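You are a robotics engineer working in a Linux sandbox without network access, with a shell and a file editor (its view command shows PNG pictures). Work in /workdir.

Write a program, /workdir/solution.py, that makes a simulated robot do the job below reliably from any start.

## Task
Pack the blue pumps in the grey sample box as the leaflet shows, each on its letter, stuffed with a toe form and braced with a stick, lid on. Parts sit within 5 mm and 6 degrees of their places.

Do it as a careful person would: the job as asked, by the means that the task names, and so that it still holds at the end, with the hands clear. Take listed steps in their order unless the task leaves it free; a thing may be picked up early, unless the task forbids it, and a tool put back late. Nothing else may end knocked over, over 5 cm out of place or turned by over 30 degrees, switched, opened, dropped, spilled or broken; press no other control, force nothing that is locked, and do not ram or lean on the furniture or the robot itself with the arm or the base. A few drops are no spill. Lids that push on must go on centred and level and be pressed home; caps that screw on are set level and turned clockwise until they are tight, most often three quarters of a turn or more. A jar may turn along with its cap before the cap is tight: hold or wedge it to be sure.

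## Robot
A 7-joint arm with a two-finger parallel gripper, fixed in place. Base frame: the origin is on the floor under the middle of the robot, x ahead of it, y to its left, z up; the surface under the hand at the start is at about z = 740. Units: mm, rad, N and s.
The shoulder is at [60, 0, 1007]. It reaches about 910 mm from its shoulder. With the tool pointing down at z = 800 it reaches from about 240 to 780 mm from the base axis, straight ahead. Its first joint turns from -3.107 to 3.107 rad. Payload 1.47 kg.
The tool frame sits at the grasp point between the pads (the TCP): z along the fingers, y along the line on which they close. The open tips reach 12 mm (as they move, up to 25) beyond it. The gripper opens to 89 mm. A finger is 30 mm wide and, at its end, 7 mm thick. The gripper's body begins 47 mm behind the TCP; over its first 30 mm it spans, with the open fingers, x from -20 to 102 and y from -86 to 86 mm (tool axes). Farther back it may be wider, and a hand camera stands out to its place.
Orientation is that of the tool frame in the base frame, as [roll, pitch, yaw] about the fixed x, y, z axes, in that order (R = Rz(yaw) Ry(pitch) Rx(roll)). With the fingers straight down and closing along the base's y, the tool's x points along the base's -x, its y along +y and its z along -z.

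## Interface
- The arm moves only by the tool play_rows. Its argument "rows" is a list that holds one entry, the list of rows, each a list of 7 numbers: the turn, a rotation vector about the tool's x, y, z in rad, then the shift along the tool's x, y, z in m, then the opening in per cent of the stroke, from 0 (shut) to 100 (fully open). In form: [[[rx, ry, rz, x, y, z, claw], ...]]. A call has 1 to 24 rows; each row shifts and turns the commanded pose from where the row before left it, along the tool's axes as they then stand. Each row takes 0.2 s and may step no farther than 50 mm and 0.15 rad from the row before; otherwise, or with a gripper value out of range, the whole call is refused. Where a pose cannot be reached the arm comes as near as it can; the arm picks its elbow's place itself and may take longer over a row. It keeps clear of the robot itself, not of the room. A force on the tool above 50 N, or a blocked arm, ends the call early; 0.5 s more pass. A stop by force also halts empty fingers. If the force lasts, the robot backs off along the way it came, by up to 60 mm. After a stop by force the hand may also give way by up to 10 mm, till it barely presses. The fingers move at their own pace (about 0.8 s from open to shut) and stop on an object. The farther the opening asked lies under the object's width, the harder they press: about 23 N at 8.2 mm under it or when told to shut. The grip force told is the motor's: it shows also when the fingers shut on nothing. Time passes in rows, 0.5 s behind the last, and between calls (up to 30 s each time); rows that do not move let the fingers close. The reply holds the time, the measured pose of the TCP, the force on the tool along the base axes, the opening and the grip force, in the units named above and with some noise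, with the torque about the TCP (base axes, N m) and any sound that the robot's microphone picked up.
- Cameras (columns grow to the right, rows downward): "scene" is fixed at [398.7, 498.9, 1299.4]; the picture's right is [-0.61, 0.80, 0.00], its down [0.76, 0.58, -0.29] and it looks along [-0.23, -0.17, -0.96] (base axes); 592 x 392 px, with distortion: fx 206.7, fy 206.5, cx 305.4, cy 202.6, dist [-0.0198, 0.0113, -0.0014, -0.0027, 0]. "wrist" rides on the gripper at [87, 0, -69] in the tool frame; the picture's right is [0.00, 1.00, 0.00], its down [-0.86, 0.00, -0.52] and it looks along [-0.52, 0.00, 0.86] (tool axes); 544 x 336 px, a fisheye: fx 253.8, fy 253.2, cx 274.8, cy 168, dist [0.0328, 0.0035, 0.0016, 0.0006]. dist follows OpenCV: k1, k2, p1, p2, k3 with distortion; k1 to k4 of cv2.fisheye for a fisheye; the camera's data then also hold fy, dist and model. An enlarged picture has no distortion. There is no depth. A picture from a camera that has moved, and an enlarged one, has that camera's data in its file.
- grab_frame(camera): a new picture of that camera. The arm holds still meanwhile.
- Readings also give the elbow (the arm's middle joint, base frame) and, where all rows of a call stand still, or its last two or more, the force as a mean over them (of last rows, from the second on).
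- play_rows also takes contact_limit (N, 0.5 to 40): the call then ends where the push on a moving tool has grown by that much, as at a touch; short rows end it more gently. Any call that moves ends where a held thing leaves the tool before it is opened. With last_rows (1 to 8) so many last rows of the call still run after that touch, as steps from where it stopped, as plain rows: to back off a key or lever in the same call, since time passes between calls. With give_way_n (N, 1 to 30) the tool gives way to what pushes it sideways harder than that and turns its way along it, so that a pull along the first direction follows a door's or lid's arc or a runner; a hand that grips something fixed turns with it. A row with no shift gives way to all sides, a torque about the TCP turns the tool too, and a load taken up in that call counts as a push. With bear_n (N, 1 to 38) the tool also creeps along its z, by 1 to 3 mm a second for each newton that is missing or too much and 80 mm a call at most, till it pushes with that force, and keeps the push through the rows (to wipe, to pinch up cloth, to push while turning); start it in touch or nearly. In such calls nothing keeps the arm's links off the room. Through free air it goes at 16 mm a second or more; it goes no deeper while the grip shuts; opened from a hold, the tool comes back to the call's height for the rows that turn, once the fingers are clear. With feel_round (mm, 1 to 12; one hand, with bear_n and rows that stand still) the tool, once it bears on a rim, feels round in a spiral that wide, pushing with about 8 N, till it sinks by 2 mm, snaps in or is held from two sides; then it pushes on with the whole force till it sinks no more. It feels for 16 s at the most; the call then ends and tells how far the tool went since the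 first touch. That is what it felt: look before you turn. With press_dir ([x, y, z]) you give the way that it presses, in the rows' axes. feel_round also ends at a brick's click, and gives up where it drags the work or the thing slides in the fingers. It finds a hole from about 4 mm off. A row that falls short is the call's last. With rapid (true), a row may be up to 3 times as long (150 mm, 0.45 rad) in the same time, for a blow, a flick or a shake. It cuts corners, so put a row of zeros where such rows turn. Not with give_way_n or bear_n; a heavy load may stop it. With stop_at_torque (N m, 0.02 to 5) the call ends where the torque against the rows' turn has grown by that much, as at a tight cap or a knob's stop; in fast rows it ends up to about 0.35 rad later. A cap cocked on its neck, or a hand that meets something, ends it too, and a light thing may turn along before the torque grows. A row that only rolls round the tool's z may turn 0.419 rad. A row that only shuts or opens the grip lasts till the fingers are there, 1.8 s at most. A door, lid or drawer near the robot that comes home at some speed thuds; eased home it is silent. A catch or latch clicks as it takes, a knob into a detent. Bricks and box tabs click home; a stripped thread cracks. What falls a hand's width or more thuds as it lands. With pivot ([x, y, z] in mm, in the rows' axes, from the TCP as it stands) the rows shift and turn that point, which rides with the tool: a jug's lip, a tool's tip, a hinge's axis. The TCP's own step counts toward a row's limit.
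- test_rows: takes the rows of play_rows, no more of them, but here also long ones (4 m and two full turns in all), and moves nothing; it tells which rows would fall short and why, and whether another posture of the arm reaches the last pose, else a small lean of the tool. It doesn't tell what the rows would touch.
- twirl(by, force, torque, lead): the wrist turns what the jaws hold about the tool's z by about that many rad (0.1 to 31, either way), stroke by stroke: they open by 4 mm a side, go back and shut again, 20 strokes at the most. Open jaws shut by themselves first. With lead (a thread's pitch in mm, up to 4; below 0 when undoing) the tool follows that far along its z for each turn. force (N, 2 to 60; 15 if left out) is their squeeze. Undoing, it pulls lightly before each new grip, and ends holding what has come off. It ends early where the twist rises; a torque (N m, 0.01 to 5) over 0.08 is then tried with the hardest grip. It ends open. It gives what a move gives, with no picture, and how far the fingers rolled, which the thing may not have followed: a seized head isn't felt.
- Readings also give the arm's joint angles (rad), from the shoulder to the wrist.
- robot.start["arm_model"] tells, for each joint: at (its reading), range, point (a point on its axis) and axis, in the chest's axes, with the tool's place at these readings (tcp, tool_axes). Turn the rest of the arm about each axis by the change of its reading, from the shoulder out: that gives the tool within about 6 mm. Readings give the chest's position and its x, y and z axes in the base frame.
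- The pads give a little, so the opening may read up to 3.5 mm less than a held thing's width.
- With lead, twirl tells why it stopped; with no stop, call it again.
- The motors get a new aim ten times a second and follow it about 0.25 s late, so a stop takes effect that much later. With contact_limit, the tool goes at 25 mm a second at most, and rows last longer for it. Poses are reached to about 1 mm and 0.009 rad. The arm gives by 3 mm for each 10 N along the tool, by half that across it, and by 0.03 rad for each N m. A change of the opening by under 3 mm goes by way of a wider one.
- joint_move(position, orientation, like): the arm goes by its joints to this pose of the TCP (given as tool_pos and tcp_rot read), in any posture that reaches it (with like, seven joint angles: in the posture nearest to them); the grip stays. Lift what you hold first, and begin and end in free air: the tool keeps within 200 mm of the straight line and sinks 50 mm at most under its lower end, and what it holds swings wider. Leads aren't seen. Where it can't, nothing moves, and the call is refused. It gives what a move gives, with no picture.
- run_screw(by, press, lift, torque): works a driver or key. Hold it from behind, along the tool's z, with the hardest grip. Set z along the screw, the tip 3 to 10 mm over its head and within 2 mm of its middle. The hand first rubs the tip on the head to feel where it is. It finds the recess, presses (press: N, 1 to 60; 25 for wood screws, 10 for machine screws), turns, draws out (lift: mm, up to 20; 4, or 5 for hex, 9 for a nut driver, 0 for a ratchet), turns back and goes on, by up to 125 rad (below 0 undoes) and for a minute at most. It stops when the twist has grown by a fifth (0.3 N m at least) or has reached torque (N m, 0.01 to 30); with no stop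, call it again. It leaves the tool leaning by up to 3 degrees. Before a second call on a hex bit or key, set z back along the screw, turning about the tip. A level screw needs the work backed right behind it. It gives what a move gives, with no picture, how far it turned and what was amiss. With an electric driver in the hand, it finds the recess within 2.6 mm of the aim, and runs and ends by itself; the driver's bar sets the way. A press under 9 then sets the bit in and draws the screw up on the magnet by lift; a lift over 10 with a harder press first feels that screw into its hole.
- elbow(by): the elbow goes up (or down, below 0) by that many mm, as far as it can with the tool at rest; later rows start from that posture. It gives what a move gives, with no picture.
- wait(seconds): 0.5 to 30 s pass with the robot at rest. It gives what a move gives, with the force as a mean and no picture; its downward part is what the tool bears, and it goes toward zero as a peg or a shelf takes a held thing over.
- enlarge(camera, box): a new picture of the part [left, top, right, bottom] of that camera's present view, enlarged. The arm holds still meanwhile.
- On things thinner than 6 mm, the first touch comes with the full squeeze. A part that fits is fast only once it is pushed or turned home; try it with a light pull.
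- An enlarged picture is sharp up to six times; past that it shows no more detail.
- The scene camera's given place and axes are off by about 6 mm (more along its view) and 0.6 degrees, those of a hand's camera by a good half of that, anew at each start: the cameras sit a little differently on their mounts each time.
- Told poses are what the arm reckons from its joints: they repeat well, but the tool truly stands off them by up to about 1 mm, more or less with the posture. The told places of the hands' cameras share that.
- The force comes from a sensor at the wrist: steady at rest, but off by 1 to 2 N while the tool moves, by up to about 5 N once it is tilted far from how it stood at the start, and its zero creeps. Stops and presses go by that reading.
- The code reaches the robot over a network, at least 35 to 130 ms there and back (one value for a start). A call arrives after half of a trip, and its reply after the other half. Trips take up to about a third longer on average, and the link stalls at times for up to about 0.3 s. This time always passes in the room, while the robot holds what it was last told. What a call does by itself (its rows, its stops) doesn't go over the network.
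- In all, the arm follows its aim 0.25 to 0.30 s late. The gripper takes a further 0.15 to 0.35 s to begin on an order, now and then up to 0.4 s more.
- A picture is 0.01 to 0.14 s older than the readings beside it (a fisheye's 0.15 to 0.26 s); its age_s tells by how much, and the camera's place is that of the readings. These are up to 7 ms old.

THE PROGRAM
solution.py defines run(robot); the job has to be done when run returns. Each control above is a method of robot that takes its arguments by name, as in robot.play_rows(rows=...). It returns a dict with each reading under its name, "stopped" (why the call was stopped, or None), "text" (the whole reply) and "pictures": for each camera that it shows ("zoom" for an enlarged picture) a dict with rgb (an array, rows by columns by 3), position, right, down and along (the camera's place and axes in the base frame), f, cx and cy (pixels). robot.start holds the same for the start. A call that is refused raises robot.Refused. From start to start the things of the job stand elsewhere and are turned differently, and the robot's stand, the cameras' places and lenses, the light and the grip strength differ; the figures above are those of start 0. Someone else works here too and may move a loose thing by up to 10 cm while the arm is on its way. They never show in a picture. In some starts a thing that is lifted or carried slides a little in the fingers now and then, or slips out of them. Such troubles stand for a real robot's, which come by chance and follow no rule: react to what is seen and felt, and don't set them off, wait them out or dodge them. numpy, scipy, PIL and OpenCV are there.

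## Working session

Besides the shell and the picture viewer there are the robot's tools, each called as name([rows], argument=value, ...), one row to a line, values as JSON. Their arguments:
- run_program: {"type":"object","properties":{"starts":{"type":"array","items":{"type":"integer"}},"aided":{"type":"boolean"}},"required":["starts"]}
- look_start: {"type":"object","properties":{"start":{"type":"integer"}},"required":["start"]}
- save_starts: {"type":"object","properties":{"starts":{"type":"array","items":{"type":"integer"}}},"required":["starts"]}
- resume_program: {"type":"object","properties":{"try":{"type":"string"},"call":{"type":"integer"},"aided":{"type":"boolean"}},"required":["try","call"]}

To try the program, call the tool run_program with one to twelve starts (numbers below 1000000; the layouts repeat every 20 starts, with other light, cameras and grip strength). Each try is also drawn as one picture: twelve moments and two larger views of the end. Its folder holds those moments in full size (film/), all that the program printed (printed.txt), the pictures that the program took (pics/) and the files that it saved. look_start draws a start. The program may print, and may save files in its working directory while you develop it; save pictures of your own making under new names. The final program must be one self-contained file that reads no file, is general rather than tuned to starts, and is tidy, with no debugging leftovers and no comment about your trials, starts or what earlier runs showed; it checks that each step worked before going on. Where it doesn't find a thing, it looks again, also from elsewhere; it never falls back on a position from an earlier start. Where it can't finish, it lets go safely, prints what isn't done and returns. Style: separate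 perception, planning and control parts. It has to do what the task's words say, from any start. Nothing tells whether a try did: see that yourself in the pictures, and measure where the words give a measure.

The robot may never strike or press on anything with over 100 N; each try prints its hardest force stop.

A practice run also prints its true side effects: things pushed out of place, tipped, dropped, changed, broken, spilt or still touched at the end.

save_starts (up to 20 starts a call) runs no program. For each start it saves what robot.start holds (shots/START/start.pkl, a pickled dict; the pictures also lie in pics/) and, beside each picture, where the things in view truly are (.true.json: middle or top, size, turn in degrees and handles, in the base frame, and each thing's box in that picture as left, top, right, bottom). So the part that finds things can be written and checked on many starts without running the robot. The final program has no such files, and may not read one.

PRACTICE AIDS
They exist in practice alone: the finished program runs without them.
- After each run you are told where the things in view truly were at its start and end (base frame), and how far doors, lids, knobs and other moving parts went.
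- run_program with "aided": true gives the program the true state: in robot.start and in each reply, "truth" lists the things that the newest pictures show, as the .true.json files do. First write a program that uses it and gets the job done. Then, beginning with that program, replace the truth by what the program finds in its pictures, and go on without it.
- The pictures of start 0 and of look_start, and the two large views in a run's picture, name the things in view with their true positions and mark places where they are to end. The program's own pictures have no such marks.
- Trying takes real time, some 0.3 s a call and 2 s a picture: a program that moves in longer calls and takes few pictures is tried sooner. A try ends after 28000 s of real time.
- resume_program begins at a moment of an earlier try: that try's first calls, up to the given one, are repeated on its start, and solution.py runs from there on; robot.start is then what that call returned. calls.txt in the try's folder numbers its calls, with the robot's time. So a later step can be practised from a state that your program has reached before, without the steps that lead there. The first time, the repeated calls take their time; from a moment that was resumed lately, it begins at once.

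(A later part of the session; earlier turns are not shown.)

```bash
cd /workdir; cat dev/src/50_planning.py; cat dev/src/60_control.py
```

```text
# ======================================================================================
# Planning
# ======================================================================================

DOWN = turn(x=np.pi)
ARM_LENGTH, WRIST_BACK, WRIST_SIDE = 648.0, 247.0, 76.0
SPIN_LIMIT = rad(168)
SAFE_HEIGHT = TABLE + BOX_HEIGHT + 18
WIDE_BERTH = 25.0
TOUCH_OPENING = 4.0
RETREAT = 28.0
UNFIT = 100.0
# The stand's plate, the arm's foot, and the mast on the plate.
ROBOT_SOLIDS = [(-135, 165, -130, 215, 0, TABLE), (-15, 135, -75, 75, 0, 1100), (-127, -77, 143, 193, 0, 1600)]
MAST = np.array([-102.0, 168.0])


class Trouble(Exception):
    """A step did not go as planned."""


def downward(x=0.0, y=0.0, z=0.0, spin=0.0):
    """The tool pointing down, with its camera standing out toward the direction `spin`."""
    return shift(x, y, z) @ turn(z=spin) @ DOWN


def to_polar(tool):
    """A tool pose as bearing, radius, height, spin from that bearing, and lean after that spin."""
    offset = tool[:3, 3] - SHOULDER
    bearing = np.arctan2(offset[1], offset[0])
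    local = turn(z=-bearing) @ tool
    lean = unit(np.cross(-UP, local[:3, 2])) * (np.pi - tilt(local))
    spin = heading(turn(*-lean) @ local)
    return np.array([bearing, np.hypot(*offset[:2]), tool[2, 3], spin, *carry(turn(z=-spin), lean)[:2]])


def from_polar(polar):
    bearing, radius, height, spin, *lean = polar
    return (shift(*SHOULDER[:2]) @ turn(z=bearing) @ shift(radius, 0, height)
            @ turn(z=spin) @ turn(*lean) @ DOWN)


def overhead(point, height):
    """The tool pose in which the camera looks straight down on a point from this height."""
    bearing, radius, *_ = to_polar(downward(*point))
    return from_polar([bearing, radius - 39, TABLE + height - 104, 0, 0, -rad(31)])


def lookout(station, point, height):
    """A pose over the free part of the table from which the camera has a good view of a point."""
    x, y, _ = carry(inverse(station.pose), point)
    return overhead(carry(station.pose, (np.clip(x, 60, 250), np.clip(y, -380, 380), 0)), height)


def spare_reach(tool):
    """By how much the arm is longer than it has to be for this pose."""
    back = carry(inverse(tool), SHOULDER) + WRIST_BACK * UP
    return ARM_LENGTH - np.hypot(np.hypot(*back[:2]) - WRIST_SIDE, back[2])


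def strain(tool):
    """Zero for a pose that the arm takes with ease, and more the nearer it is to its limits."""
    _, radius, _, spin, *_ = to_polar(tool)
    past_mast = np.linalg.norm(carry(tool, -WRIST_BACK * UP)[:2] - MAST)
    return (max(0, 14 - spare_reach(tool)) + max(0, 190 - radius) + max(0, 185 - past_mast) / 3
            + max(0, np.degrees(abs(spin) - SPIN_LIMIT)))


def upright_posture(tool):
    """Joint angles, roughly, with the elbow up over the line from the shoulder to the wrist."""
    bearing, _, _, spin, *_ = to_polar(tool)
    return np.array([bearing, -0.2, 0, 2.0, 0, 1.3, -spin])


def level_posture(tool):
    """Joint angles, roughly, for a level tool at the robot's left, with the elbow ahead of the mast."""
    return np.array([np.arctan2(tool[1, 2], tool[0, 2]) + 0.6, 1.05, 1.4, 2.1, -1.8, 2.35, 0.8])


def hand(opening):
    return Solids.within(hand_bounds(opening))


def room(parts):
    """The blocks that the hand and its load have to keep clear of."""
    return sum((part.solids.at(part.pose) for part in parts), Solids.within(ROBOT_SOLIDS))


def straight(start, goal, step=15.0):
    """Poses along the straight way, the goal included."""
    distance, angle = gap(start, goal)
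    count = max(1, int(np.ceil(max(distance / step, angle / 0.1))))
    return [blend(start, goal, (k + 1) / count) for k in range(count)]


def sweep(start, goal):
    """Poses along a way round the robot on which the wrist stays within its range."""
    a, b = to_polar(start), to_polar(goal)
    span = np.abs(b - a)
    count = max(1, int(np.ceil(max(gap(start, goal)[0] / 36, (span[0] + np.linalg.norm(span[3:])) / 0.14))))
    return [from_polar(a + (b - a) * (k + 1) / count) for k in range(count)]


def overhead_room(station):
    """What bounds travel: the furniture, and loose things wherever they may have been moved."""
    layer = Solids.within([-40, TABLE_DEPTH, -900, 900, 0, BOX_HEIGHT + 10 - WIDE_BERTH])
    return room([station]) + layer.at(station.pose)


def route(station, body, start, goal):
    """A sweep well clear of everything, whose ends have straight ways to the two poses."""
    fixed = overhead_room(station)

    def ends(pose):
        needed = min(WIDE_BERTH, fixed.clearance(body, [pose])) - 1
        for offset in itertools.product((0, -90, -180, -280), (0, 90, -90), (0, 60, 130)):
            end = shift(*station.pose[:3, :3] @ offset) @ pose
            leg = straight(pose, end)
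            if (max(map(strain, leg)) <= strain(pose) + 4 and fixed.clearance(body, [end]) >= WIDE_BERTH
                    and fixed.clearance(body, leg) >= needed):
                yield np.linalg.norm(offset), end

    pairs = sorted(itertools.product(ends(start), ends(goal)), key=lambda pair: pair[0][0] + pair[1][0])
    for (_, first), (_, last) in pairs:
        way = sweep(first, last)
        if min(map(spare_reach, way)) > 3 and fixed.clearance(body, way) >= WIDE_BERTH - 1:
            return [first, *way]
    raise Trouble("there is no clear way")


def aloft(body, pose):
    """The pose, raised until the hand and its load are at the travelling height."""
    return raised(pose, max(0, SAFE_HEIGHT - body.at(pose).lowest()))


def way_out(obstacles, body, first):
    """Poses that lead from close work up to the travelling height, and how clear they stay."""
    enough = min(8, obstacles.clearance(body, [first]) - 1)
    options = []
    for distance, bearing in [(0, 0), *itertools.product((35, 70, 110), np.arange(8) * np.pi / 4)]:
        aside = shift(distance * np.cos(bearing), distance * np.sin(bearing)) @ first
        way = [first, aside, aloft(body, aside)]
        margin = obstacles.clearance(body, straight(first, aside) + straight(aside, way[2]))
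        margin = min(margin, 12 - strain(aside), 12 - strain(way[2]))
        if margin >= enough:
            return way, margin
        options.append((margin - distance / 30, len(options), way, margin))
    return max(options)[2:]


def awkwardness(obstacles, body, poses):
    """Zero for roomy poses within easy reach, and UNFIT or more for those that cannot be taken."""
    clearance, effort = obstacles.clearance(body, poses), max(map(strain, poses))
    return max(0, 12 - clearance) + effort + UNFIT * (clearance < 3 or effort > 8)


def about(point, rotation):
    """The pose that turns about an axis through this point."""
    return shift(*point) @ rotation @ shift(*np.negative(point))


class Task:
    """How a part is gripped, and how it gets to its seat in the part that takes it, its host.

    `grips` are (cost, tool pose in the part's frame).  `lead_in` lists the part's poses in the
    host's frame, from the one at which it is last looked at to the one at which it is let go.
    `openings` are those before the grip, in it and after it.
    """

    def __init__(self, part, host, seat, grips, openings, lead_in):
        self.part, self.host, self.seat, self.grips = part, host, seat, grips
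        self.opening, self.width, self.release = openings
        self.lead_in = lead_in
        self.turns = [(0, symmetry) for symmetry in part.symmetries]
        self.standoff, self.posture, self.guides = 32, None, [host]
        self.handholds = [(0, 0, part.shape.high[2])]

    def fills(self, opening):
        """Whether shut fingers that stand this far apart can have the part between them."""
        return max(0.5 * self.width, self.width - 4) < opening < self.width + 2.5

    def aim(self):
        return self.host.pose

    def tool_path(self, hold):
        """The tool's poses along the lead-in."""
        return [self.aim() @ pose @ inverse(hold) for pose in self.lead_in]

    def misfit(self):
        """How far, in mm across and in degrees, the part is from its seat."""
        seat = self.host.pose @ self.seat
        off = inverse(seat) @ self.part.nearest(self.part.pose, seat)
        angle = np.arccos(min(off[0, 0], 1)) if self.part.name == "stick" else gap(np.eye(4), off)[1]
        return np.linalg.norm(off[:3, 3]), np.degrees(angle)


def divider_task(kit):
    grips = [(0, symmetry @ downward(50, 0, 72)) for symmetry in kit.divider.symmetries]
    seat = shift(BAY_MIDDLE, 0, CARD)
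    return Task(kit.divider, kit.box, seat, grips, (30, 2.6, 14), [raised(seat, 14), raised(seat, -0.5)])


def pump_task(kit, pump, side):
    """A pump is pinched by that wall of its heel cup which will face the divider."""
    seat = shift(BAY_MIDDLE, side * SHOE_LANE, CARD) @ turn(z=np.pi * (side < 0))
    grips = [(cost, downward(-68, -26.3, 69.4, rad(spin))) for cost, spin in ((0, 6), (8, 186))]
    task = Task(pump, kit.box, seat, grips, (24, 5.7, 9), [seat @ shift(0, 1, z) for z in (14, -0.5)])
    task.handholds = [(60, 0, 35)]
    return task


def form_task(form, pump, side):
    """A form is held by its fork and slid down the insole, rolled so that the hand clears the box."""
    y, angle = -4.3 * side, rad(5 if side > 0 else 8)
    roll = about((30, 0, 0), turn(z=-0.45 * angle)) @ about((0, 0, 12), turn(x=angle))
    grips = [(cost + lean / 3, about((-12.5, 0, 23), turn(y=rad(lean))) @ downward(-28, 0, 47.9, spin))
             for cost, spin in ((0, np.pi), (8, 0)) for lean in (0, 10, 20)]
    lead_in = [shift(x, y, z) @ roll for x, z in ((12, 22), (28, 15.5), (43, 11), (54, 8.8))]
    task = Task(form, pump, shift(53, y, 5.5), grips, (29, 18, 23), lead_in)
    task.handholds = [(10, 0, 21.5)]
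    return task


class Bracing(Task):
    """A stick comes down ahead of its seat, to pass the heel cup's rim, and drops into the fork."""

    def __init__(self, stick, form, pump, side):
        seat = shift(39.5, -4.3 * side, 26) @ turn(y=rad(9)) @ shift(-75)
        lead_in = [shift(x, 0, z) @ seat @ turn(x=rad(10)) for x, z in ((6, 17), (0, 10), (0, 0))]
        grips = [(0, downward(24, 0, 19.7)), (1, downward(20, 0, 19.7))]
        super().__init__(stick, pump, seat, grips, (20, 7, 13), lead_in)
        self.turns = [(abs(roll) / 10, flip @ turn(x=rad(roll)))
                      for flip in stick.symmetries for roll in range(-30, 31, 6)]
        self.guides = [pump, form]

    def aim(self):
        """The pump's frame, turned about the stick's rear end so that the stick points at the fork."""
        pump, form = self.guides
        rear, fork = carry(self.seat, (-75, 0, 0)), carry(inverse(pump.pose) @ form.pose, (-20, 0, 25))
        return pump.pose @ about(rear, turn(z=np.clip((fork - rear)[1] / 140, -0.05, 0.05)))


def pocket_task(kit, part, side, tips, drop):
    """A thing for a pocket is held by its ends, with the finger tips `tips` mm over its foot."""
    length = part.shape.high[0] - part.shape.low[0]
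    seat = shift(POCKET_X, side * POCKET_Y, POCKET_FLOOR) @ turn(z=np.pi / 2)
    grips = [(abs(lean) / 3, shift(z=tips + 15.5 * abs(np.sin(rad(lean)))) @ turn(x=rad(lean))
              @ downward(0, 0, finger_reach(length), spin))
             for spin in (np.pi / 2, -np.pi / 2) for lean in (0, 10, -10, 20, -20) if abs(lean) <= 2 * tips]
    task = Task(part, kit.box, seat, grips, (length + 14, length, length + 6), [raised(seat, 18), raised(seat, drop)])
    task.handholds += [(x, 0, part.shape.high[2]) for x in (14, -14)]
    return task


def lid_task(kit):
    """The lid is held by one end, hooked over the box's far end and let down."""
    def tilted(ahead, above):
        end = LID_LENGTH / 2 - CARD
        return shift(ahead - end, 0, BOX_HEIGHT + above) @ turn(y=rad(8)) @ shift(end)

    pinch = shift(z=-finger_reach(LID_HEIGHT))
    grips = [(abs(skew) / 3, shift(14 - LID_LENGTH / 2, 0, LID_HEIGHT / 2) @ turn(z=rad(skew))
              @ turn(y=np.pi / 2) @ turn(z=np.pi / 2) @ pinch) for skew in range(-12, 17, 4)]
    task = Task(kit.lid, kit.box, shift(z=BOX_HEIGHT + CARD - LID_HEIGHT), grips, (50, LID_HEIGHT, 38),
                [tilted(5, 58), tilted(5, 22), tilted(2, 22)])
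    task.standoff, task.posture, task.guides = 45, level_posture, []
    return task


def packing_order(kit):
    """The leaflet's steps. The left pump and the carton go on the box's +y side."""
    sides = (1, -1)
    return [divider_task(kit),
            *(pump_task(kit, pump, side) for pump, side in zip(kit.pumps, sides)),
            *map(form_task, kit.forms, kit.pumps, sides),
            *map(Bracing, kit.sticks, kit.forms, kit.pumps, sides),
            pocket_task(kit, kit.carton, 1, 13, -0.5), pocket_task(kit, kit.sachet, -1, 8.5, 3.5),
            lid_task(kit)]


def seating_cost(kit, task, hold):
    """How awkward it is to bring a part to its seat when it sits in the hand like this."""
    path, body = task.tool_path(hold), hand(task.release)
    path.append(path[-1] @ shift(z=-RETREAT))
    snug = room([kit.box]).clearance(body, path)
    return awkwardness(room([kit.station]), body, path) + max(0, -snug) + UNFIT * (snug < -4)


def rank_grips(kit, task, pose):
    """(cost, tool pose in the part's frame, resulting hold) for a part in this pose, best first."""
    around, body = room(kit.known(task.part)), hand(task.opening)
    options = []
    for (cost, grip), (extra, turned) in itertools.product(task.grips, task.turns):
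        tool = pose @ turned @ grip
        cost += extra + awkwardness(around, body, [tool, tool @ shift(z=-task.standoff)])
        if cost < UNFIT:
            options.append((cost + seating_cost(kit, task, inverse(grip)), turned @ grip, inverse(grip)))
    return sorted((option for option in options if option[0] < UNFIT), key=lambda option: option[0])


def plan_pick(kit, task):
    """The grip, the hold and the way down to it, for a part as it lies; None if there is none."""
    around = room(kit.known(task.part))
    for _, grip, hold in rank_grips(kit, task, task.part.pose)[:6]:
        way, margin = way_out(around, hand(task.opening), task.part.pose @ grip @ shift(z=-task.standoff))
        if margin > 2:
            return grip, hold, way[::-1]
    return None


def touches(kit, task):
    """(cost, tool pose) for ways to set the finger tips on top of a part, best first."""
    part, body = task.part, hand(TOUCH_OPENING)
    around, itself = room(kit.known(part)), part.solids.at(part.pose)
    tips = rectangle(-15.5, 15.5, -9, 9, finger_reach(TOUCH_OPENING))
    directions, options = np.arange(12) * np.pi / 6, []
    for spin, (lean, toward) in itertools.product(directions, [(0, 0), *itertools.product((12, 24, 36), directions)]):
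        tool = kit.station.pose @ turn(*rad(lean) * np.array([np.cos(toward), np.sin(toward)])) @ downward(spin=spin)
        corners = carry(tool, tips)
        lowest = corners[corners[:, 2] < corners[:, 2].min() + 2].mean(axis=0)
        for handhold in task.handholds:
            touch = shift(*carry(part.pose, handhold) - lowest) @ tool
            cost = lean / 6 + abs(to_polar(touch)[3]) + np.ptp(corners[:, 2]) / 4 + abs(handhold[0]) / 10
            if strain(touch) < 8 and itself.clearance(body, [raised(touch, 5)]) > 0:
                options.append((cost + awkwardness(around, body, [touch, raised(touch, 20)]), touch))
    return sorted((option for option in options if option[0] < UNFIT), key=lambda option: option[0])


def helpful_slides(kit, task):
    """Shifts across the table after which a part can be gripped, best first."""
    part = task.part
    around, loose = room(kit.known(part)), room(kit.known(part, kit.station))

    def room_along(poses):
        return min(7, loose.clearance(part.solids, poses), around.clearance(part.solids, [raised(p, 8) for p in poses]))

    options, needed = [], room_along([part.pose]) - 1
    for bearing in np.arange(24) * np.pi / 12:
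        for distance in range(20, 200, 12):
            slide = shift(*kit.station.pose[:3, :3] @ (distance * np.cos(bearing), distance * np.sin(bearing), 0))
            x, y, _ = carry(inverse(kit.station.pose) @ slide @ part.pose, part.shape.corners).T
            if (x.mean() < max(70, 0.6 * part.shape.radius) or np.abs(y).max() > TABLE_SIDE + 4
                    or room_along([slide @ part.pose]) < needed):
                break
            options += [(cost + distance / 25, slide) for cost, *_ in rank_grips(kit, task, slide @ part.pose)[:1]]
    return sorted(options, key=lambda option: option[0])


def plan_box_turn(kit, closing):
    """A pinch on the box's near wall, and the least move of the box that brings the lid's seat in reach."""
    box, hold = kit.box, inverse(closing.grips[1][1])
    around, outline = room(kit.known(box)), kit.lid.solids.at(closing.seat) + box.solids.at(raised(np.eye(4), 8))
    for angle, pull in itertools.product((5, 10, 15, 20), (0, 15, 30)):
        move = shift(*kit.station.pose[:3, 0] * -pull) @ about(box.pose[:3, 3], turn(z=rad(angle)))
        if (strain(move @ closing.tool_path(hold)[-1] @ shift(z=-RETREAT)) == 0
                and around.clearance(outline, [move @ box.pose]) > 6):
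            pinches = [box.pose @ downward(0, 1 - BOX_WIDTH / 2, BOX_HEIGHT + 10, spin) for spin in (0, np.pi)]
            return min(pinches, key=strain), move
    raise Trouble("the box stands out of reach for the lid")


def plan_nudge(lid, veer):
    """Where to touch a lid that rides on the box's rim, and which way to slide it so that it drops."""
    uphill = unit(lid.pose[2, :2] * (LID_LENGTH, LID_WIDTH))
    spot = carry(lid.pose, (*uphill * (LID_LENGTH, LID_WIDTH) * 0.3, LID_HEIGHT))
    return spot, shift(*carry(turn(z=heading(lid.pose) + veer), (*uphill * 9, 0)))


def plan_drag(kit, task):
    """The way down onto a part that cannot be gripped where it lies, the touch and the shift."""
    around, body = room(kit.known(task.part)), hand(TOUCH_OPENING)
    slides = helpful_slides(kit, task)
    for _, touch in touches(kit, task)[:12]:
        way, margin = way_out(around, body, raised(touch, 20))
        for _, slide in slides[:10] if margin > 2 else ():
            if awkwardness(around, body, straight(touch, slide @ touch)) < UNFIT:
                return way[::-1], touch, slide
    raise Trouble(f"the {task.part.name} cannot be gripped where it lies")


# ======================================================================================
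# Control
# ======================================================================================


class Arm:
    """Moves the tool through poses and keeps the latest readings."""

    def __init__(self, robot):
        self.robot = robot
        self.claw = 100.0
        self._note(robot.start)

    def _note(self, reply):
        self.pose = shift(*reply["tool_pos"])
        self.pose[:3, :3] = Rotation.from_euler("xyz", reply["tcp_rot"]).as_matrix()
        self.force = np.array(reply["ft_force"], float)
        self.opening = float(np.clip(reply["gripper_width"], 0, FULL_OPENING))
        self.joints = np.array(reply["joint angles"], float)
        self.stopped = reply["stopped"]
        self.reply = reply

    def _rows(self, poses, step):
        rows, here = [], self.pose
        for pose in poses:
            distance, angle = gap(here, pose)
            count = int(np.ceil(max(distance / step, angle / min(0.145, step / 100)) - 0.02))
            for there in [blend(here, pose, (k + 1) / count) for k in range(count)]:
                between = inverse(here) @ there
                rows.append([*rotation_vector(between), *between[:3, 3] / 1000, self.claw])
                here = there
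        return rows

    def _play(self, rows, **options):
        self._note(self.robot.play_rows(rows=[np.array(rows, float).tolist()], **options))

    def follow(self, poses, step=48.0, **options):
        """Goes through the poses in rows of at most `step` mm; tells whether nothing stopped it."""
        rows = self._rows(poses, step)
        for part in np.array_split(rows + [[0] * 6 + [self.claw]], len(rows) // 24 + 1) if rows else ():
            self._play(part, **options)
            if self.stopped:
                return False
        distance, angle = gap(self.pose, poses[-1])
        if distance > 7 or angle > 0.06:
            raise Trouble("the arm falls short")
        return True

    def wipe(self, goal, force):
        """Builds up a downward push on what the tool touches, and keeps it on the way to the goal."""
        rows = [[0] * 6 + [self.claw]] * 6 + self._rows([goal], max(6, gap(self.pose, goal)[0] / 17))
        self._play(rows, bear_n=force, press_dir=(-self.pose[2, :3]).tolist())

    def set_opening(self, opening):
        claw = float(np.clip(100 * opening / FULL_OPENING, 0, 100))
        if claw != self.claw:
            self.claw = claw
            self._play([[0] * 6 + [claw]] * 2)

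    def picture(self):
        return self.robot.grab_frame(camera="wrist")["pictures"]["wrist"]

    def raise_elbow(self):
        """Brings the elbow back up if it has drifted to one side."""
        if abs(self.joints[2]) > 0.6:
            self._note(self.robot.elbow(by=300))

    def swing(self, goal, posture, stages=1):
        """Goes to a pose by the joints, into the posture nearest to this one."""
        start, joints = self.pose, self.joints
        for share in np.linspace(0, 1, stages + 1)[1:]:
            pose = blend(start, goal, share)
            angles = Rotation.from_matrix(pose[:3, :3]).as_euler("xyz")
            try:
                self._note(self.robot.joint_move(position=pose[:3, 3].tolist(), orientation=angles.tolist(),
                                                 like=(joints + (posture - joints) * share).tolist()))
            except self.robot.Refused as refusal:
                raise Trouble(f"the arm cannot swing there ({refusal})") from None
```

```bash
cd /workdir; cat dev/src/10_geometry.py dev/src/25_parts.py
```

```text
"""Packs a pair of pumps into the sample box in the leaflet's order.

Divider, pumps, toe forms, sticks, carton and sachet, lid.  Every part is found by fitting a
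coloured model of it to the edges in wrist-camera pictures: before it is gripped, while it
is held, and after it was put down.  Units are mm, rad and N; poses are 4 x 4 matrices.
"""
import itertools

import cv2
import numpy as np
from scipy.spatial.transform import Rotation

# ======================================================================================
# Geometry
# ======================================================================================

rad = np.radians
UP = np.array([0.0, 0.0, 1.0])


def shift(x=0.0, y=0.0, z=0.0):
    pose = np.eye(4)
    pose[:3, 3] = x, y, z
    return pose


def turn(x=0.0, y=0.0, z=0.0):
    """The pose that turns by this rotation vector."""
    pose = np.eye(4)
    pose[:3, :3] = cv2.Rodrigues(np.array([x, y, z], float))[0]
    return pose


def motion(step):
    """The pose for a shift and a rotation vector, given as six numbers."""
    return shift(*step[:3]) @ turn(*step[3:])


def inverse(pose):
    return np.linalg.inv(pose)


def carry(pose, points):
    return np.asarray(points, float) @ pose[:3, :3].T + pose[:3, 3]


def unit(vectors):
    vectors = np.asarray(vectors, float)
    return vectors / (np.linalg.norm(vectors, axis=-1, keepdims=True) + 1e-12)


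def wrap(angle):
    return (angle + np.pi) % (2 * np.pi) - np.pi


def heading(pose):
    return np.arctan2(pose[1, 0], pose[0, 0])


def tilt(pose):
    return np.arccos(np.clip(pose[2, 2], -1, 1))


def rotation_vector(pose):
    return Rotation.from_matrix(pose[:3, :3]).as_rotvec()


def gap(a, b):
    """Distance and angle between two poses."""
    between = inverse(a) @ b
    return np.linalg.norm(between[:3, 3]), np.linalg.norm(rotation_vector(between))


def blend(a, b, share):
    """The pose this share of the way from a to b."""
    pose = a @ turn(*rotation_vector(inverse(a) @ b) * share)
    pose[:3, 3] = a[:3, 3] + (b[:3, 3] - a[:3, 3]) * share
    return pose


def raised(pose, by):
    return shift(z=by) @ pose


def at_height(pose, z):
    return raised(pose, z - pose[2, 3])


TABLE = 740.0
SHOULDER = np.array([60.0, 0.0, 1007.0])
MIRROR = np.diag([1.0, -1.0, 1.0, 1.0])
HALF_TURN = turn(z=np.pi)

# The box's frame: origin under its middle, x toward the pockets, y toward the left pump.
BOX_LENGTH, BOX_WIDTH, BOX_HEIGHT, CARD = 316.0, 184.0, 94.0, 2.0
BAY_MIDDLE, BAY_END, SHOE_LANE = -23.0, 110.0, 45.5
POCKET_X, POCKET_Y, POCKET_TOP, POCKET_FLOOR = 133.0, 42.0, 61.0, 51.0
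LID_LENGTH, LID_WIDTH, LID_HEIGHT = 325.0, 193.0, 32.0


def box_pieces():
    length, width = BOX_LENGTH - 2 * CARD, BOX_WIDTH - 2 * CARD
    pieces = sheet([centred(BOX_LENGTH, BOX_WIDTH, 0), centred(BOX_LENGTH, BOX_WIDTH, BOX_HEIGHT),
                    centred(length, width, BOX_HEIGHT), centred(length, width, CARD)],
                   ["charcoal", "rim", "lining"], closed=True)
    pieces += fan(centred(length, width, CARD), "floor")
    pieces += sheet([[(BAY_END, y, z) for y in (-width / 2, 0, width / 2)]
                     for z in (CARD, POCKET_TOP)], "lining")
    stations = np.array([0, 4, 12, 24, 36, 55, 75, 95, 115, 130, 145, 160, 175, 190, 210, 241.0])
    left = [2.5, 13.2, 21.1, 24.7, 26.1, 23, 20.6, 18.9, 17.1, 23.4, 27.5, 30.4, 29.4, 26.1, 16.9, 1]
    right = [3, 13.3, 21.5, 25.1, 26.4, 23.5, 20.8, 21.2, 23.5, 31.7, 37.4, 40.7, 39.5, 35.2, 23.2, 1.6]
    sole = sheet([np.c_[stations - 120.5, edge, np.full(len(stations), CARD + 0.1)]
                  for edge in (left, np.negative(right))], "print")
    pieces += moved(sole, shift(BAY_MIDDLE, SHOE_LANE))
    pieces += moved(sole, shift(BAY_MIDDLE, -SHOE_LANE) @ HALF_TURN @ MIRROR)
    for side in (1, -1):
        mouth, floor = (centred(36, 58, z, POCKET_X, side * POCKET_Y) for z in (POCKET_TOP, POCKET_FLOOR))
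        top = rectangle(BAY_END, length / 2, *sorted((0, side * width / 2)), POCKET_TOP)
        pieces += sheet([top, mouth, floor], ["floor", "lining"], closed=True) + fan(floor, "floor")
    return pieces


def box_solids():
    x, y = BOX_LENGTH / 2, BOX_WIDTH / 2
    return [(-x, x, y - CARD, y, 0, BOX_HEIGHT), (-x, x, -y, CARD - y, 0, BOX_HEIGHT),
            (x - CARD, x, -y, y, 0, BOX_HEIGHT), (-x, CARD - x, -y, y, 0, BOX_HEIGHT),
            (BAY_END, x, -y, y, 0, POCKET_TOP), (-x, x, -y, y, 0, CARD)]


# The box as it looks with the lid's shadow in it.
SHADED_BOX = Shape(tube([centred(BOX_LENGTH, BOX_WIDTH, z) for z in (0, BOX_HEIGHT)], "slate", "hand"))

DIVIDER_SOLIDS = [(-129.5, 129.5, -1.3, 1.3, 0, 70), (126.9, 129.5, -27.7, -1.3, 0, 70),
                  (-129.5, -126.9, 1.3, 27.7, 0, 70)]

# The left pump, toe toward +x.  Sole: x, left edge, right edge, height.
SOLE = np.array([
    (-116, 7.5, 7.3, 42), (-111, 18.2, 17.9, 41.7), (-100, 23.3, 24, 42.1), (-85, 27, 25.1, 41.8),
    (-70, 24.7, 24.9, 40.6), (-55, 22.4, 21.7, 37.8), (-42, 20.8, 21.3, 33.5), (-26, 19.4, 21.6, 27.2),
    (-10, 17.6, 22.6, 20.3), (4, 19.4, 29, 15.7), (20, 27.5, 36.1, 10.8), (36, 30.8, 41.1, 7.1),
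    (55, 28.2, 40.5, 5.5), (74, 25.1, 33.8, 5.1)])
# Heel cup from the back to the front: its foot, its bulge and its rim.
CUP = np.array([
    [(-121.2, 0, 39.1), (-124.8, 0, 59.9), (-117.6, 0, 82)],
    [(-116, 16, 39.6), (-118.8, 17.5, 61), (-113.8, 16, 81.6)],
    [(-102.8, 25.4, 39.8), (-104.8, 27.2, 57), (-104.1, 25, 78.9)],
    [(-84.9, 28.6, 42), (-85.4, 30.2, 55.1), (-85.9, 29.7, 70)],
    [(-64.3, 25.7, 36.4), (-64.7, 27.4, 47.2), (-65.1, 26.8, 56.6)],
    [(-45.5, 23.4, 32.2), (-46.4, 23.6, 37.2), (-46.3, 23.5, 36.7)]])
# Arches of the vamp: x at the sole and on top, left and right edge, lowest and highest z, fullness.
VAMP = [(7.1, 49.9, 23.3, 32.6, 13, 37.8, 0.84), (32.1, 56.8, 30.5, 39.8, 2.6, 36.3, 0.69),
        (46.7, 65.5, 31.3, 41.4, 1.1, 32.9, 0.85), (69.9, 75.9, 27, 35.7, 0.8, 29, 0.86),
        (87.3, 90.5, 18.8, 25.4, 0.6, 23.2, 0.89), (106.9, 110.3, 8.4, 11.4, 0.8, 15.5, 0.85),
        (121.5, 121.9, 0.9, 1.4, 3.5, 10.6, 0.79)]
PUMP_SOLIDS = [(-124, -75, -29, 29, 0, 81), (-75, -45, -27, 27, 25, 58), (-45, 10, -24, 21, 8, 30),
               (10, 80, -40, 30, 0, 36), (80, 122, -18, 14, 0, 23)]


def arch(count, fullness):
    """Sideways and upward shares of the points of a rounded arch, and their angles."""
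    angle = np.linspace(0, np.pi, count)
    return (np.sign(np.cos(angle)) * np.abs(np.cos(angle)) ** fullness,
            np.sin(angle).clip(0) ** fullness, angle)


def ring(count):
    angle = np.linspace(0, 2 * np.pi, count, endpoint=False)
    return np.cos(angle), np.sin(angle)


def pump_pieces():
    x, left, right, height = SOLE.T
    left, right = np.c_[x, left, height], np.c_[x, -right, height]
    pieces = sheet([left - 4.5 * UP, left, right, right - 4.5 * UP, left - 4.5 * UP], "black")
    foot, bulge, rim = np.concatenate([CUP[:0:-1] * (1, -1, 1), CUP]).transpose(1, 0, 2)
    wall = 2.5 * unit(np.c_[np.maximum(rim[:, 0], -92) - rim[:, 0], -rim[:, 1], np.zeros(len(rim))])
    pieces += sheet([foot, bulge, rim - 2 * UP, rim, rim + wall, bulge + wall, foot + wall + 4 * UP],
                    ["black"] * 2 + ["blue"] * 4)
    arches = []
    for x_low, x_high, left, right, low, high, fullness in VAMP:
        across, up, angle = arch(13, fullness)
        flare = 0 if arches else 7.7 * np.sin(2 * angle)
        arches.append(np.c_[x_low + (x_high - x_low) * up,
                            (left - right + (left + right) * across) / 2 + flare, low + (high - low) * up])
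    lining = [a + 2 * unit(((0, a[:, 1].mean(), a[:, 2].min()) - a) * (0, 1, 0.8)) for a in arches[:4]]
    pieces += sheet([*lining[::-1], *arches], ["black"] * 3 + ["blue"] * 7) + fan(lining[3], "black")
    cos, sin = ring(16)
    pieces += fan(np.c_[10.9 + 12.1 * cos, -4.1 + 12.1 * sin, 14.2 - 3.6 * cos], "white")
    cos, sin = ring(8)
    return pieces + tube([np.c_[x + r * cos, r * sin, np.full(8, z)] for x, r, z in
                          ((-93, 11.4, 0), (-93, 13.4, 18), (-95.7, 19.1, 37))], "blue")


def form_pieces():
    """The toe form, nose toward +x, with the fork at its back."""
    across, up, _ = arch(11, 0.9)
    sections = zip(np.linspace(-11.2, 31.5, 5), (24.3, 24.2, 21.5, 17, 10.1), (25, 23.7, 19.7, 14.9, 9.2))
    rings = [np.c_[np.full(11, x), w * across, h * up] for x, w, h in sections]
    pieces = tube(rings[::-1], "pulp", "shade") + block(-30, -11.2, -5, 5, 12.5, 16, "shade", "lining")
    for side in (1, -1):
        pieces += block(-30, -10, *sorted((side * 5, side * 9)), 12.5, 30.5, "shade", "pulp")
    return pieces


def stick_pieces():
    cos, sin = ring(12)
    return tube([np.c_[np.full(12, x), 3.5 * cos, 3.5 * sin] for x in (-75, 75)], "cane")


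def sachet_pieces():
    def outline(inset, z):
        x, y = 25 - inset, 15 - inset
        half = np.array([(x, y - 3, z), (x - 3, y, z), (3 - x, y, z), (-x, y - 3, z)])
        return np.concatenate([half, half * (-1, -1, 1)])

    rings = [outline(2.5, 0), outline(0, 4), outline(0, 13), outline(2.5, 16)]
    band = [[(x, y, z) for y, z in ((-14.6, 13.7), (-12.5, 16.1), (12.5, 16.1), (14.6, 13.7))] for x in (-7, 7)]
    return tube(rings, "white") + sheet(band, "band")


REST_SOLIDS = [(-85.5, 85.5, -38, 38, 0, 3.6), (45, 55, -38, 38, 3.6, 15), (-55, -45, -38, 38, 3.6, 15)]
NOTCHES = [shift(0, y, 19) for y in (22, -22)]

# The work place's frame: origin on the table's front edge, in its middle, x toward the wall.
TABLE_DEPTH, TABLE_SIDE = 498.5, 466.0
SHELF = (349.2, TABLE_DEPTH, -225, 225, 69, 80)
LEAFLET = shift(351.5, 0, 80) @ turn(y=np.arctan2(145, 287))


def station_pieces():
    def slab(y0, y1, colour):
        return fan(rectangle(0, TABLE_DEPTH, y0, y1, 0), colour)

    return (slab(-TABLE_SIDE, TABLE_SIDE, "table") + slab(TABLE_SIDE, 560, "steel")
            + slab(-560, -TABLE_SIDE, "green") + block(*SHELF, "wood")
            + fan(rectangle(-90, 0, -TABLE_SIDE, TABLE_SIDE, 0), "ground")
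            + moved(fan([(0, -210, 0), (0, 210, 0), (0, 210, 321), (0, -210, 321)], "paper"), LEAFLET))


def blocks(solids, colour, top=None):
    return [piece for solid in solids for piece in block(*solid, colour, top)]


class Solids:
    """Blocks, each as the pose of its middle and its half sizes."""

    def __init__(self, frames, halves):
        self.frames, self.halves = frames, halves

    @classmethod
    def within(cls, bounds):
        """From bounds that are given as x0, x1, y0, y1, z0, z1."""
        bounds = np.reshape(bounds, (-1, 3, 2)).astype(float)
        return cls(np.array([shift(*middle) for middle in bounds.mean(axis=2)]),
                   (bounds[..., 1] - bounds[..., 0]) / 2)

    def at(self, pose):
        return Solids(pose @ self.frames, self.halves)

    def __add__(self, other):
        return Solids(np.concatenate([self.frames, other.frames]), np.concatenate([self.halves, other.halves]))

    def lowest(self):
        return np.min(self.frames[:, 2, 3] - np.sum(np.abs(self.frames[:, 2, :3]) * self.halves, axis=1))

    def clearance(self, body, poses):
        """The least gap, by separating axes, to another set of blocks that is taken through poses."""
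        moving = (np.asarray(poses)[:, None] @ body.frames).reshape(-1, 4, 4)
        sizes = np.tile(body.halves, (len(poses), 1))
        offsets = np.einsum("fij,mfi->mfj", self.frames[:, :3, :3], moving[:, None, :3, 3] - self.frames[:, :3, 3])
        rough = np.max(np.abs(offsets) - self.halves, axis=2) - np.linalg.norm(sizes, axis=1)[:, None]
        m, f = np.nonzero(rough < 40)
        t, a, b = offsets[m, f], self.halves[f], sizes[m]
        r = self.frames[f, :3, :3].transpose(0, 2, 1) @ moving[m, :3, :3]
        s = np.abs(r)
        one, two = [1, 2, 0], [2, 0, 1]
        crossed = (np.abs(t[:, two, None] * r[:, one] - t[:, one, None] * r[:, two])
                   - a[:, one, None] * s[:, two] - a[:, two, None] * s[:, one]
                   - b[:, None, one] * s[:, :, two] - b[:, None, two] * s[:, :, one])
        crossed = np.where(s < 0.995, crossed / np.sqrt(1 - np.minimum(s, 0.995) ** 2), -np.inf)
        gaps = np.c_[np.abs(t) - a - np.einsum("nij,nj->ni", s, b),
                     np.abs(np.einsum("ni,nij->nj", t, r)) - b - np.einsum("ni,nij->nj", a, s),
                     crossed.reshape(-1, 9)]
        return gaps.max(axis=1).min(initial=40.0)


class Part:
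    """A thing of the job: what it looks like, the room that it takes, and where it is."""

    def __init__(self, name, pieces, bounds=None, twofold=False, rests=(np.eye(4),)):
        self.name, self.shape, self.twofold, self.rests = name, Shape(pieces), twofold, rests
        self.solids = Solids.within(np.c_[self.shape.low, self.shape.high] if bounds is None else bounds)
        self.symmetries = [np.eye(4), HALF_TURN] if twofold else [np.eye(4)]
        self.pose = self.host = self.twin = None

    def nearest(self, pose, other):
        """Of the poses in which the part looks as in `pose`, the one most like `other`."""
        return min((pose @ symmetry for symmetry in self.symmetries), key=lambda p: gap(p, other)[1])


class Kit:
    """All the things of the job; `load` is the one in the hand and `hold` its pose there."""

    def __init__(self):
        x0, x1, y0, y1, z0, z1 = SHELF
        self.station = Part("table", station_pieces(), [
            (0, TABLE_DEPTH, -TABLE_SIDE, TABLE_SIDE, -40, 0), (TABLE_DEPTH - 3, 600, -900, 900, 0, 900),
            (x0 - 3, x1, y0 - 3, y1 + 3, z0 - 3, z1 + 3),
            (-160, TABLE_DEPTH, TABLE_SIDE + 10, 900, -40, 5), (-160, TABLE_DEPTH, -900, -TABLE_SIDE - 10, -40, 5)])
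        self.station.solids += Solids.within([-6, 200, -216, 216, 0, 327]).at(LEAFLET)
        self.box = Part("box", box_pieces(), box_solids())
        self.divider = Part("divider", blocks(DIVIDER_SOLIDS, "kraft", "cut"), DIVIDER_SOLIDS, True)
        mirrored = [(x0, x1, -y1, -y0, z0, z1) for x0, x1, y0, y1, z0, z1 in PUMP_SOLIDS]
        self.pumps = [Part("left pump", pump_pieces(), PUMP_SOLIDS),
                      Part("right pump", moved(pump_pieces(), MIRROR), mirrored)]
        self.forms = [Part("toe form", form_pieces(), [(-11, 31, -24, 24, 0, 24), (-30, -10, -9, 9, 12, 30)])
                      for _ in range(2)]
        self.rest = Part("stick rest", blocks(REST_SOLIDS, "wood"), REST_SOLIDS, True)
        self.sticks = [Part("stick", stick_pieces(), twofold=True, rests=[shift(z=3.5)]) for _ in range(2)]
        self.carton = Part("carton", block(-26, 26, -15, 15, 0, 24, "red"), twofold=True)
        self.sachet = Part("sachet", sachet_pieces(), twofold=True)
        self.lid = Part("lid", block(-LID_LENGTH / 2, LID_LENGTH / 2, -LID_WIDTH / 2, LID_WIDTH / 2,
                                     0, LID_HEIGHT, "charcoal", "slate"), twofold=True)
        for one, other in (self.pumps, self.forms, self.sticks):
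            one.twin, other.twin = other, one
        self.parts = [self.station, self.box, self.lid, self.divider, *self.pumps, self.rest,
                      *self.sticks, self.carton, self.sachet, *self.forms]
        self.load = self.hold = None

    def riders(self, part):
        """The parts that were packed into this one."""
        packed = [other for other in self.parts if other.host is part]
        return packed + [inner for other in packed for inner in self.riders(other)]

    def known(self, *but):
        """The parts whose place is known, but for some and what is packed into those."""
        left_out = [*but, *(rider for part in but if part for rider in self.riders(part))]
        return [part for part in self.parts if part.pose is not None and part not in left_out]

    def move(self, part, pose):
        for rider in self.riders(part):
            rider.pose = pose @ inverse(part.pose) @ rider.pose
        part.pose = pose


FULL_OPENING = 88.9


def finger_reach(opening):
    """How far the finger tips reach past the tool's origin."""
    return np.sqrt(55.0 ** 2 - (opening / 2 - 9) ** 2) - 30.0


def hand_bounds(opening):
    """Blocks that hold the fingers, the gripper and last its camera, in the tool's frame."""
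    tip, inner = finger_reach(opening), opening / 2
    finger = [(-15.5, 15.5, inner, inner + 7, tip - 39, tip)]
    for half, thickness, low, high in ((7.5, 14, 11, 41), (12, 19, 41, 46), (14, 26, 46, 52),
                                       (16, 33, 52, 59), (19, 44, 59, 64), (19, 52, 64, tip + 77)):
        finger.append((-half, half, inner, min(inner + thickness, 86), tip - high, tip - low))
    mirrored = [(x0, x1, -y1, -y0, z0, z1) for x0, x1, y0, y1, z0, z1 in finger]
    return finger + mirrored + [(-20, 40, -52, 52, -77, -47), (-40, 40, -60, 60, -150, -77),
                                (-48, 48, -48, 48, -300, -150), (40, 104, -22, 22, -110, -52)]


def fingertip_pieces():
    """The ends of the fully open fingers, which serve to find how the camera sits."""
    x, z = np.array([(-15.5, -26.8), (-15.5, 10.5), (-13.7, 12.2), (13.7, 12.2), (15.5, 10.5), (15.5, -26.8)]).T
    finger = tube([np.c_[x, np.full(6, y), z] for y in (44.9, 51.6)], "hand")
    finger += block(-7.4, 7.4, 51.6, 58.6, -34, 1.3, "hand")
    return finger + moved(finger, MIRROR)
```

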